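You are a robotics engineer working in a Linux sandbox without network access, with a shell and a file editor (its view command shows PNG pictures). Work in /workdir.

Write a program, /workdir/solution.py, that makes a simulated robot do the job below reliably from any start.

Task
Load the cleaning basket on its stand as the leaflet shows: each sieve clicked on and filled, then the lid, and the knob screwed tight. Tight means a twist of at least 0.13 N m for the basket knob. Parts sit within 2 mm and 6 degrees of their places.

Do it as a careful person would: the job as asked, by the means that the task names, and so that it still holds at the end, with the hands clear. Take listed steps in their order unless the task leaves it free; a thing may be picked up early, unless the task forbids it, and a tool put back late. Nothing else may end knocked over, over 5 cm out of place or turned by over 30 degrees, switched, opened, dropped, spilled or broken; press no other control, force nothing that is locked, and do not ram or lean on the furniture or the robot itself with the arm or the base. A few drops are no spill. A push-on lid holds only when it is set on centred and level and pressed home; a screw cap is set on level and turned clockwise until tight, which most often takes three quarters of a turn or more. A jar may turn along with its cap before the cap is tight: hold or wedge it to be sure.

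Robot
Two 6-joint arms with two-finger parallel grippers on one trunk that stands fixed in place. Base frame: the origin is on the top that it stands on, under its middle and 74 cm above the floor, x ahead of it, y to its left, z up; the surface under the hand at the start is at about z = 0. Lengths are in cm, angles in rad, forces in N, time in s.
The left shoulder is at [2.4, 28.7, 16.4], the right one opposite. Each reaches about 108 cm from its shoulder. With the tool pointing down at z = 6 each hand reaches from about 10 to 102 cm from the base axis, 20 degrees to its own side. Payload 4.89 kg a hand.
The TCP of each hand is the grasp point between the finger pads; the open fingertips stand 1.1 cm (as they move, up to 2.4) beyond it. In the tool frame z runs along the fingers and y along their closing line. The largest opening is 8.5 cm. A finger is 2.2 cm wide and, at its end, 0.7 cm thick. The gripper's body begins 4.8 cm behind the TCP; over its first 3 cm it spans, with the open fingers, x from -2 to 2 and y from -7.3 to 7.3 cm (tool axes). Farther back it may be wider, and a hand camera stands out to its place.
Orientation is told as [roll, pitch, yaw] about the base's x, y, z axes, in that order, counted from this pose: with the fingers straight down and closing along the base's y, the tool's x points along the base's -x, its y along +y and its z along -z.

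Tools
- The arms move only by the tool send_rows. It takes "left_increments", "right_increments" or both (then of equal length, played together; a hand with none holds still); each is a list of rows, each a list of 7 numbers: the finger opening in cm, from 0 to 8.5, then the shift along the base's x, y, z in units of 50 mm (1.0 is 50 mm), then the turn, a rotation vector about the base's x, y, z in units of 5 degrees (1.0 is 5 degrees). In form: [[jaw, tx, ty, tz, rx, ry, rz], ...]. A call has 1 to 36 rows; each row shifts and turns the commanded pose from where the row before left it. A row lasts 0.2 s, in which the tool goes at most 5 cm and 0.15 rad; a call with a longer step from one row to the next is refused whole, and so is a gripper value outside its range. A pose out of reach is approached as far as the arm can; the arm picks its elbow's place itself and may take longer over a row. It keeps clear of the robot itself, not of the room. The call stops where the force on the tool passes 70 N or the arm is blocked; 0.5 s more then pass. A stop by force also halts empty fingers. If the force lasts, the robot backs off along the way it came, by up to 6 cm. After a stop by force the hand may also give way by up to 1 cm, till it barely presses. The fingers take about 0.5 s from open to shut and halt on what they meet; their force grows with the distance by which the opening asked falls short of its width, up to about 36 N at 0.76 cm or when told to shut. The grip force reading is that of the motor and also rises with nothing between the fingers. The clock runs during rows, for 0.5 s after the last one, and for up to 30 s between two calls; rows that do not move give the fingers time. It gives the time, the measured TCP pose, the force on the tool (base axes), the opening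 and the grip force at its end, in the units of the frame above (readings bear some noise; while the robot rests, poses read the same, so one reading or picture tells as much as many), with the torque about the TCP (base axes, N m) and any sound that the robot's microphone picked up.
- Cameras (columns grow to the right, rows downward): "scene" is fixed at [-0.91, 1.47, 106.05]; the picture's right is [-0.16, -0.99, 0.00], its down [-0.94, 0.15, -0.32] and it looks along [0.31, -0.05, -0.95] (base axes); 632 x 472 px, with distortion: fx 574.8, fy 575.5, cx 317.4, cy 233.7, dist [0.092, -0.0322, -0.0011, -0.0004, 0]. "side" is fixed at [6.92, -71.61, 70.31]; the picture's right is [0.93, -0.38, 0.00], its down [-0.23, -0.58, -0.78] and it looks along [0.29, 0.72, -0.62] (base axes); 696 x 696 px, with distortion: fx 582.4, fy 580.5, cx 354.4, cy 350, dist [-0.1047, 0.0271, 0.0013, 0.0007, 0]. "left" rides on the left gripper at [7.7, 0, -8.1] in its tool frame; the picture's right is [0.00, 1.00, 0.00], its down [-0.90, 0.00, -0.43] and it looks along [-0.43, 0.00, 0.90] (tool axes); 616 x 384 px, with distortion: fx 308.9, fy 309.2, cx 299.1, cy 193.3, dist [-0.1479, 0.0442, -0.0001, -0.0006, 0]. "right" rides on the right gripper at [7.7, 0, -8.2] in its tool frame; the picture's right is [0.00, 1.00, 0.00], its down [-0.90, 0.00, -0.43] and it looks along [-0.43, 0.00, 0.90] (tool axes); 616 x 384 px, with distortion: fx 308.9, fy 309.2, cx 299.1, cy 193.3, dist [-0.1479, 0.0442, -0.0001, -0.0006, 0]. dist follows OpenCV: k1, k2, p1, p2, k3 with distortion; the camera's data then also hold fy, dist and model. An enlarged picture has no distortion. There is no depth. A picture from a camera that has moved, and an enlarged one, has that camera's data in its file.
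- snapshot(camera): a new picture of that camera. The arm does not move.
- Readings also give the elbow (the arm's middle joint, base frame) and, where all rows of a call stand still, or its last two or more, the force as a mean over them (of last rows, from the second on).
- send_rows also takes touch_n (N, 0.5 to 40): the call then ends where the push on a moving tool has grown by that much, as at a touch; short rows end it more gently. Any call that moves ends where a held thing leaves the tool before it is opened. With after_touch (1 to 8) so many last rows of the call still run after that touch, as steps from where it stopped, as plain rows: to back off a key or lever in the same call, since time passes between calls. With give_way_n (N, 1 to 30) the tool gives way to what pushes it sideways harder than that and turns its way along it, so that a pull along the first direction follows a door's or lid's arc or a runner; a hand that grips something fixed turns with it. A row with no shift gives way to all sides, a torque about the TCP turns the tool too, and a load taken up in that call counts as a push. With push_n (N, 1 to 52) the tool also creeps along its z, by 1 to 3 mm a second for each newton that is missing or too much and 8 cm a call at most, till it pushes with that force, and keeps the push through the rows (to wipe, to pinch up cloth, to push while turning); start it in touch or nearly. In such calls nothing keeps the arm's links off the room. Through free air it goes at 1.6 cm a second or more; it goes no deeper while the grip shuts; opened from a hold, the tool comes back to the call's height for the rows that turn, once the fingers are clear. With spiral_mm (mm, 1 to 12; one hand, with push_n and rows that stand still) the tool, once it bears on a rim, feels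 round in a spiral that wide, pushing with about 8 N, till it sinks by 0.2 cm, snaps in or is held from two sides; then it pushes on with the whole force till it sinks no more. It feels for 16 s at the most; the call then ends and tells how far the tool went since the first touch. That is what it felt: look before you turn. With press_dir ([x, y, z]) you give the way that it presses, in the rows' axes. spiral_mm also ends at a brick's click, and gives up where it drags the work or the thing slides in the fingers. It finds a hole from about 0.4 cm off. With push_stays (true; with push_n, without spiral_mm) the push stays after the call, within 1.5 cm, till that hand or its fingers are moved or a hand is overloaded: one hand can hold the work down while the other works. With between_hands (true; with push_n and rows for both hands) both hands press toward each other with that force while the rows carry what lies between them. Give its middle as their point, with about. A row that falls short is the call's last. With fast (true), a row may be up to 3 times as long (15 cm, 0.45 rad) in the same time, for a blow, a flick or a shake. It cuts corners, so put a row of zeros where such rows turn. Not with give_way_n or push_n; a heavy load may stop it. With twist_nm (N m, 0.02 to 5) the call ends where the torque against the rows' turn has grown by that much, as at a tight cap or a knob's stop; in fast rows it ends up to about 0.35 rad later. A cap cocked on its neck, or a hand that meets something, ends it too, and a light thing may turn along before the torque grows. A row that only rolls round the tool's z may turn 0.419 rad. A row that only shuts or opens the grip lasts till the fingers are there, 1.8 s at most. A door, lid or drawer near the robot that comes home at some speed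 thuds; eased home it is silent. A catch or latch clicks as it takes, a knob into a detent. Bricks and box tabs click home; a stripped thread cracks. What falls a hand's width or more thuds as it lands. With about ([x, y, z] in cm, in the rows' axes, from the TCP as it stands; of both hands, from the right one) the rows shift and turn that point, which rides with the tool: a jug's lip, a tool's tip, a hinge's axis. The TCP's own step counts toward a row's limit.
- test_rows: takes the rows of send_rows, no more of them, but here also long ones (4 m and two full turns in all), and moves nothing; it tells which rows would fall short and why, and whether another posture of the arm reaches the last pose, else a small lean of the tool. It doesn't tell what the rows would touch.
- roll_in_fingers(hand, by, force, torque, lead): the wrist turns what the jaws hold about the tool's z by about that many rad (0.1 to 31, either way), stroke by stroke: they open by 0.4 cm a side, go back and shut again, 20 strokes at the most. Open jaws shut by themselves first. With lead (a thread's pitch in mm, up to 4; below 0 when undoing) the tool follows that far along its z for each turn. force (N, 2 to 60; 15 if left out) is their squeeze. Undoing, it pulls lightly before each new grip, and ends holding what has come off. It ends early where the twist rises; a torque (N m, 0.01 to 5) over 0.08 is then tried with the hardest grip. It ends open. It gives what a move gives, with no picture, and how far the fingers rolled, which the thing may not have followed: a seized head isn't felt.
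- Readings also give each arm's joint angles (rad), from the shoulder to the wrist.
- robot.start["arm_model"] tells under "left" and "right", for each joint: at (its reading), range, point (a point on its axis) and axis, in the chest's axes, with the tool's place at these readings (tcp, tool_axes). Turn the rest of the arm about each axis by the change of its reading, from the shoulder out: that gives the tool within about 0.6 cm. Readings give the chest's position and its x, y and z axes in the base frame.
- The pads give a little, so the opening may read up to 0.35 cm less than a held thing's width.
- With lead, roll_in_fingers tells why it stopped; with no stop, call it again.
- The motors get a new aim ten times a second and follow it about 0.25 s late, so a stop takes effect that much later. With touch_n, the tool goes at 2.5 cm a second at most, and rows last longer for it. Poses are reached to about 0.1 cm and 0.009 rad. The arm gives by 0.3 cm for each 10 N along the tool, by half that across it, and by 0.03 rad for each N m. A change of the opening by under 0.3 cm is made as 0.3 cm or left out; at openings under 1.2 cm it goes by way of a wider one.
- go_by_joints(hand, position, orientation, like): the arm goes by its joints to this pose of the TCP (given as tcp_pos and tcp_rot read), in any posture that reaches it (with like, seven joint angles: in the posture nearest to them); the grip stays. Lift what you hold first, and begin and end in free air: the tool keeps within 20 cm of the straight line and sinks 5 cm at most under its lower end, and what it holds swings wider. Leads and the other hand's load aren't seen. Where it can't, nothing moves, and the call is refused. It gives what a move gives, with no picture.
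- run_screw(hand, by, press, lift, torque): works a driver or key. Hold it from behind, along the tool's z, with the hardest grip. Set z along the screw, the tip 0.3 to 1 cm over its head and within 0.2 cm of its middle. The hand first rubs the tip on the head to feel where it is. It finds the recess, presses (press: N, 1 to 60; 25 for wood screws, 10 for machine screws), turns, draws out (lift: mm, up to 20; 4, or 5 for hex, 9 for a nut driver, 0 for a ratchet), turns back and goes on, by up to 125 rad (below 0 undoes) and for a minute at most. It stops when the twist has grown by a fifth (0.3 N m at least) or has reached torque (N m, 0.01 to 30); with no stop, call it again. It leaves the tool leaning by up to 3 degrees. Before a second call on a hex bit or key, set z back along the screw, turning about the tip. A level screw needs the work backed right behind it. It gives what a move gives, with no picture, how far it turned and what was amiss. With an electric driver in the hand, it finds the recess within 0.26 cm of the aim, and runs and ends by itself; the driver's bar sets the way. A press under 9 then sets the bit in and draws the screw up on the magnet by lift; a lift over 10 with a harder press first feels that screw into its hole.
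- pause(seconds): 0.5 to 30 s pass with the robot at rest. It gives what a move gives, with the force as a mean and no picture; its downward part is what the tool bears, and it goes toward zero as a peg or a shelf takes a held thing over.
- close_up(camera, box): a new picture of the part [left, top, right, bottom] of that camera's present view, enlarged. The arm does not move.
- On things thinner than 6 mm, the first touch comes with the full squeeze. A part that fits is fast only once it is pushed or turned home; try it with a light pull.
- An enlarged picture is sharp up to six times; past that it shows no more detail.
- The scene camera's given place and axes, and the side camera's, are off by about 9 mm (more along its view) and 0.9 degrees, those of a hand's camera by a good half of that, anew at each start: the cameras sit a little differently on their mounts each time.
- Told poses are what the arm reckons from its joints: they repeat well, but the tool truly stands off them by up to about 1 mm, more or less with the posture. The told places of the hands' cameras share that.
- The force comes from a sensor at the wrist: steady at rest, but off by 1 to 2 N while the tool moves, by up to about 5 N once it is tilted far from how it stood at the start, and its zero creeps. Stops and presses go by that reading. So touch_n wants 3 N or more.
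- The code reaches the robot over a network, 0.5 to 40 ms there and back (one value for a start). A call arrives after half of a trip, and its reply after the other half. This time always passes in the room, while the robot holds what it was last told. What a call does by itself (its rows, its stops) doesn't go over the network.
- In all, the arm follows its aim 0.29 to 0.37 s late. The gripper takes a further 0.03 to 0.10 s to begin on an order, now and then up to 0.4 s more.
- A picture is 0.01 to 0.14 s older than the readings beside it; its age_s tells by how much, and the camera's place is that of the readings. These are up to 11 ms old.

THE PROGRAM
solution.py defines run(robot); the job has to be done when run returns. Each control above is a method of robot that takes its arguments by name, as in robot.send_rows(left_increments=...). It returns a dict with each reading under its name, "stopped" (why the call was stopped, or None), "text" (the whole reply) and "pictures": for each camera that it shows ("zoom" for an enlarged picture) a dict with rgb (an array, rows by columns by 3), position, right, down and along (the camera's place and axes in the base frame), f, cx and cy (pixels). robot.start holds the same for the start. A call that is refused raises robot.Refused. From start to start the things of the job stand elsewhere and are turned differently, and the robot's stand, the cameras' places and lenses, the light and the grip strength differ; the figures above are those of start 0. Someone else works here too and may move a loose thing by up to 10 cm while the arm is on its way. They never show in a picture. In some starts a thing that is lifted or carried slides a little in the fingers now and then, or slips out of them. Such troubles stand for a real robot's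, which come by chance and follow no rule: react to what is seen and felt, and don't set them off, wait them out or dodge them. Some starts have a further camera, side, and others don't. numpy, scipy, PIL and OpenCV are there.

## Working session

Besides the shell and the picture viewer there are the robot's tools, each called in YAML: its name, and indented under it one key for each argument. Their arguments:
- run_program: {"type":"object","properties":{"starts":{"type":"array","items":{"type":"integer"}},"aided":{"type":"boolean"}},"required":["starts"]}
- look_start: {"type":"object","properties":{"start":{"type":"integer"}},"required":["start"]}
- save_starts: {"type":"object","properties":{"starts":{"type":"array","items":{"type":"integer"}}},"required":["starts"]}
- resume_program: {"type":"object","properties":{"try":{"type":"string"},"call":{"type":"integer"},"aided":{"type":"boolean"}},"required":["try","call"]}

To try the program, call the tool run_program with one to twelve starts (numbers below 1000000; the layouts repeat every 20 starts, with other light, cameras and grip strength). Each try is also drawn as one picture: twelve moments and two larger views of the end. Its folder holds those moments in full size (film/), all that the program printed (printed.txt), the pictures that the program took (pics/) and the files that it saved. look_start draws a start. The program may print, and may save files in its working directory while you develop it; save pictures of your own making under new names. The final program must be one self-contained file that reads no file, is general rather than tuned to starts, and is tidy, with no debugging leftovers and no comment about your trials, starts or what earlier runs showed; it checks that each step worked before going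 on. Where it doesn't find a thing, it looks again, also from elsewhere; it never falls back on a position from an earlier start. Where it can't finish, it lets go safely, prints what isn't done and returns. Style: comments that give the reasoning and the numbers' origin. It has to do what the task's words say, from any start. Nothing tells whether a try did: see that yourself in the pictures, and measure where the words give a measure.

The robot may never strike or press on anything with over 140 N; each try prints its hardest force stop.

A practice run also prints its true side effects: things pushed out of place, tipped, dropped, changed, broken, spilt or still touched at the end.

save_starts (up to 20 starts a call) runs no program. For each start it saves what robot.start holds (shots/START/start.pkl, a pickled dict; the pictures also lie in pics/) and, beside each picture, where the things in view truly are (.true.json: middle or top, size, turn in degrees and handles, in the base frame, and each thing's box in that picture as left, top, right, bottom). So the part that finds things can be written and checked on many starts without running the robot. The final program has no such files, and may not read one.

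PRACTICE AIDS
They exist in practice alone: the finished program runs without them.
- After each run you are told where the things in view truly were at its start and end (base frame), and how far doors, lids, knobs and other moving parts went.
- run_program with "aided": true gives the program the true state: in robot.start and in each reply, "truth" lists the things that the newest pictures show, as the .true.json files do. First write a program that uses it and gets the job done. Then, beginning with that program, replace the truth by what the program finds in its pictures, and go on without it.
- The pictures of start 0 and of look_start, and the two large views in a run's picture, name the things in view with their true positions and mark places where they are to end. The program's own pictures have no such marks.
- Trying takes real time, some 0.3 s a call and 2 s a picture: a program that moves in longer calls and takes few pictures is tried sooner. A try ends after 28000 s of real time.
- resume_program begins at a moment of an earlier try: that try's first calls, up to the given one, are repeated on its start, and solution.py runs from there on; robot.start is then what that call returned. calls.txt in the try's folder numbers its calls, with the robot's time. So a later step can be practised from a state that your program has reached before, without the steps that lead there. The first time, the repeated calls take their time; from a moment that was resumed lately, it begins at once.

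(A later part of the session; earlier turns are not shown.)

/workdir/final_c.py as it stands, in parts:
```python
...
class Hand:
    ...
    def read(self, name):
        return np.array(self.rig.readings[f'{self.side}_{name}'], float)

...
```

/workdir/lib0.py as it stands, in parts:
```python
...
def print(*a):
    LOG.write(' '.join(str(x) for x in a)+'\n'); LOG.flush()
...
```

```bash
cd /workdir && cp solution.py solution_stopwatch_backup.py.txt && cp final_c.py solution.py && echo "leftovers: $(grep -c -i 'stop-watch\|stopwatch\|trace' solution.py)" ; python3 -c "import ast;ast.parse(open('solution.py').read());print('parses')"; python3 -c "
import importlib.util
s=importlib.util.spec_from_file_location('s','solution.py');m=importlib.util.module_from_spec(s);s.loader.exec_module(m);print('imports',callable(m.run))"; wc -l solution.py; echo '--- diff vs run 039 version'; diff solution.py solution_stopwatch_backup.py.txt; echo '--- file io / truth'; grep -n 'open(\|imwrite\|pickle\|np.load\|np.save\|truth' solution.py | head
```

```text
leftovers: 0
parses
imports True
1601 solution.py
--- diff vs run 039 version
1601a1602,1612
> 
> 
> # ---- temporary stop-watch (not part of the final program)
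> import time
> _T0, _call = time.time(), Rig.call
> def _timed(self, name, **arguments):
>     if not getattr(self, 'over', False) and (time.time() - _T0 > 46 * 60 or self.readings['t'] > 1400):
>         self.over = True
>         raise Unfinished('STOP-WATCH')
>     return _call(self, name, **arguments)
> Rig.call = _timed
--- file io / truth
```

```bash
cd /workdir && grep -n -i -E '\b(trial|run 0|start [0-9]+|earlier run|debug|todo|practice)\b' solution.py | head; echo '--- prints'; grep -n 'print(' solution.py; echo '--- tail'; tail -45 solution.py; python3 -m pyflakes solution.py 2>&1 | head -5
```

```text
--- prints
1104:                print(f'{what}: {trouble}')
1115:                print(f'putting down the {self.held.kind.name}: {trouble}')
1181:                print(f'looking for a {kind.name}: {trouble}')
1594:        print('The basket is loaded and its knob is tight.')
1596:        print(f'Not done: {step}, and the steps after it.')
1601:            print(f'The {hand.side} hand is not parked: {trouble}')
--- tail
                hand.send([hand.row()] * 3, push_n=4)
                self.last, self.held = self.held, None
                count = int((hand.pose.yaw - hand.easy_yaw(hand.stand) + 2.7) / 0.4)
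                hand.send([hand.row(-0.006 * UP, -0.4 * UP)] * count + [hand.row()])
            self.screw(hand)
            self.release(hand)
        if not self.seated(KNOB, home):
            raise Setback('it is not down on the lid')

    def work(self):
        self.persist('raising the hands', self.come_forward)
        for hand in (self.left, self.right):
            self.persist('finding the stand', self.find_stand, hand)
            self.persist('looking round', self.survey, hand)
        screws = self.bench.basket[0].bearing
        # Each sieve, its part, and the height, entry and slack of that part's seats.
        layers = ((RED, CASE, 0.25, 1.15, 0.5), (YELLOW, BEZEL, 0.25, 0.95, 0.68), (BLUE, COVER, 0.3, 0.4, 0.7))
        for level, (sieve, part, floor, entry, slack) in enumerate(layers):
            self.persist('making room', self.make_room)
            # The stand is 2.2 cm high and a sieve adds 2.3.  The seats line up with the stand's
            # screws, but for the 0.012 rad by which the knob's twist will turn each joint back.
            seat = Seat((2.2 + 2.3 * level) * UP, 0.85, 0.45, screws + 0.012 * (level + 1))
            self.rig.heard = ''
            self.persist(f'clicking on the {sieve.name}', self.mount, sieve, seat)
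            # The fingers have room only along the wall, and that is how a case's lugs go too.
            seats = [Seat(seat.offset + SEAT_RADIUS * heading(angle) + floor * UP, entry, slack,
                          angle + np.pi / 2 if part.marks else None, wrap(angle, np.pi))
                     for angle in self.bench.basket[-1].bearing + THIRD * np.arange(3)]
            self.persist(f'putting in the {part.name}s', self.load, part, *seats)
        self.persist('setting on the lid', self.load, LID, Seat(9.1 * UP, 2.1, 0.5))
        self.persist('screwing on the knob', self.close, Seat(10.7 * UP, 0.5, 0.25), Seat(10.2 * UP, 0.0, 0.0))


def run(robot):
    job = Job(robot)
    try:
        job.work()
        print('The basket is loaded and its knob is tight.')
    except Unfinished as step:
        print(f'Not done: {step}, and the steps after it.')
    for hand in list(job.busy):
        try:
            job.park(hand)
        except job.troubles as trouble:
            print(f'The {hand.side} hand is not parked: {trouble}')
python3.13: No module named pyflakes
```

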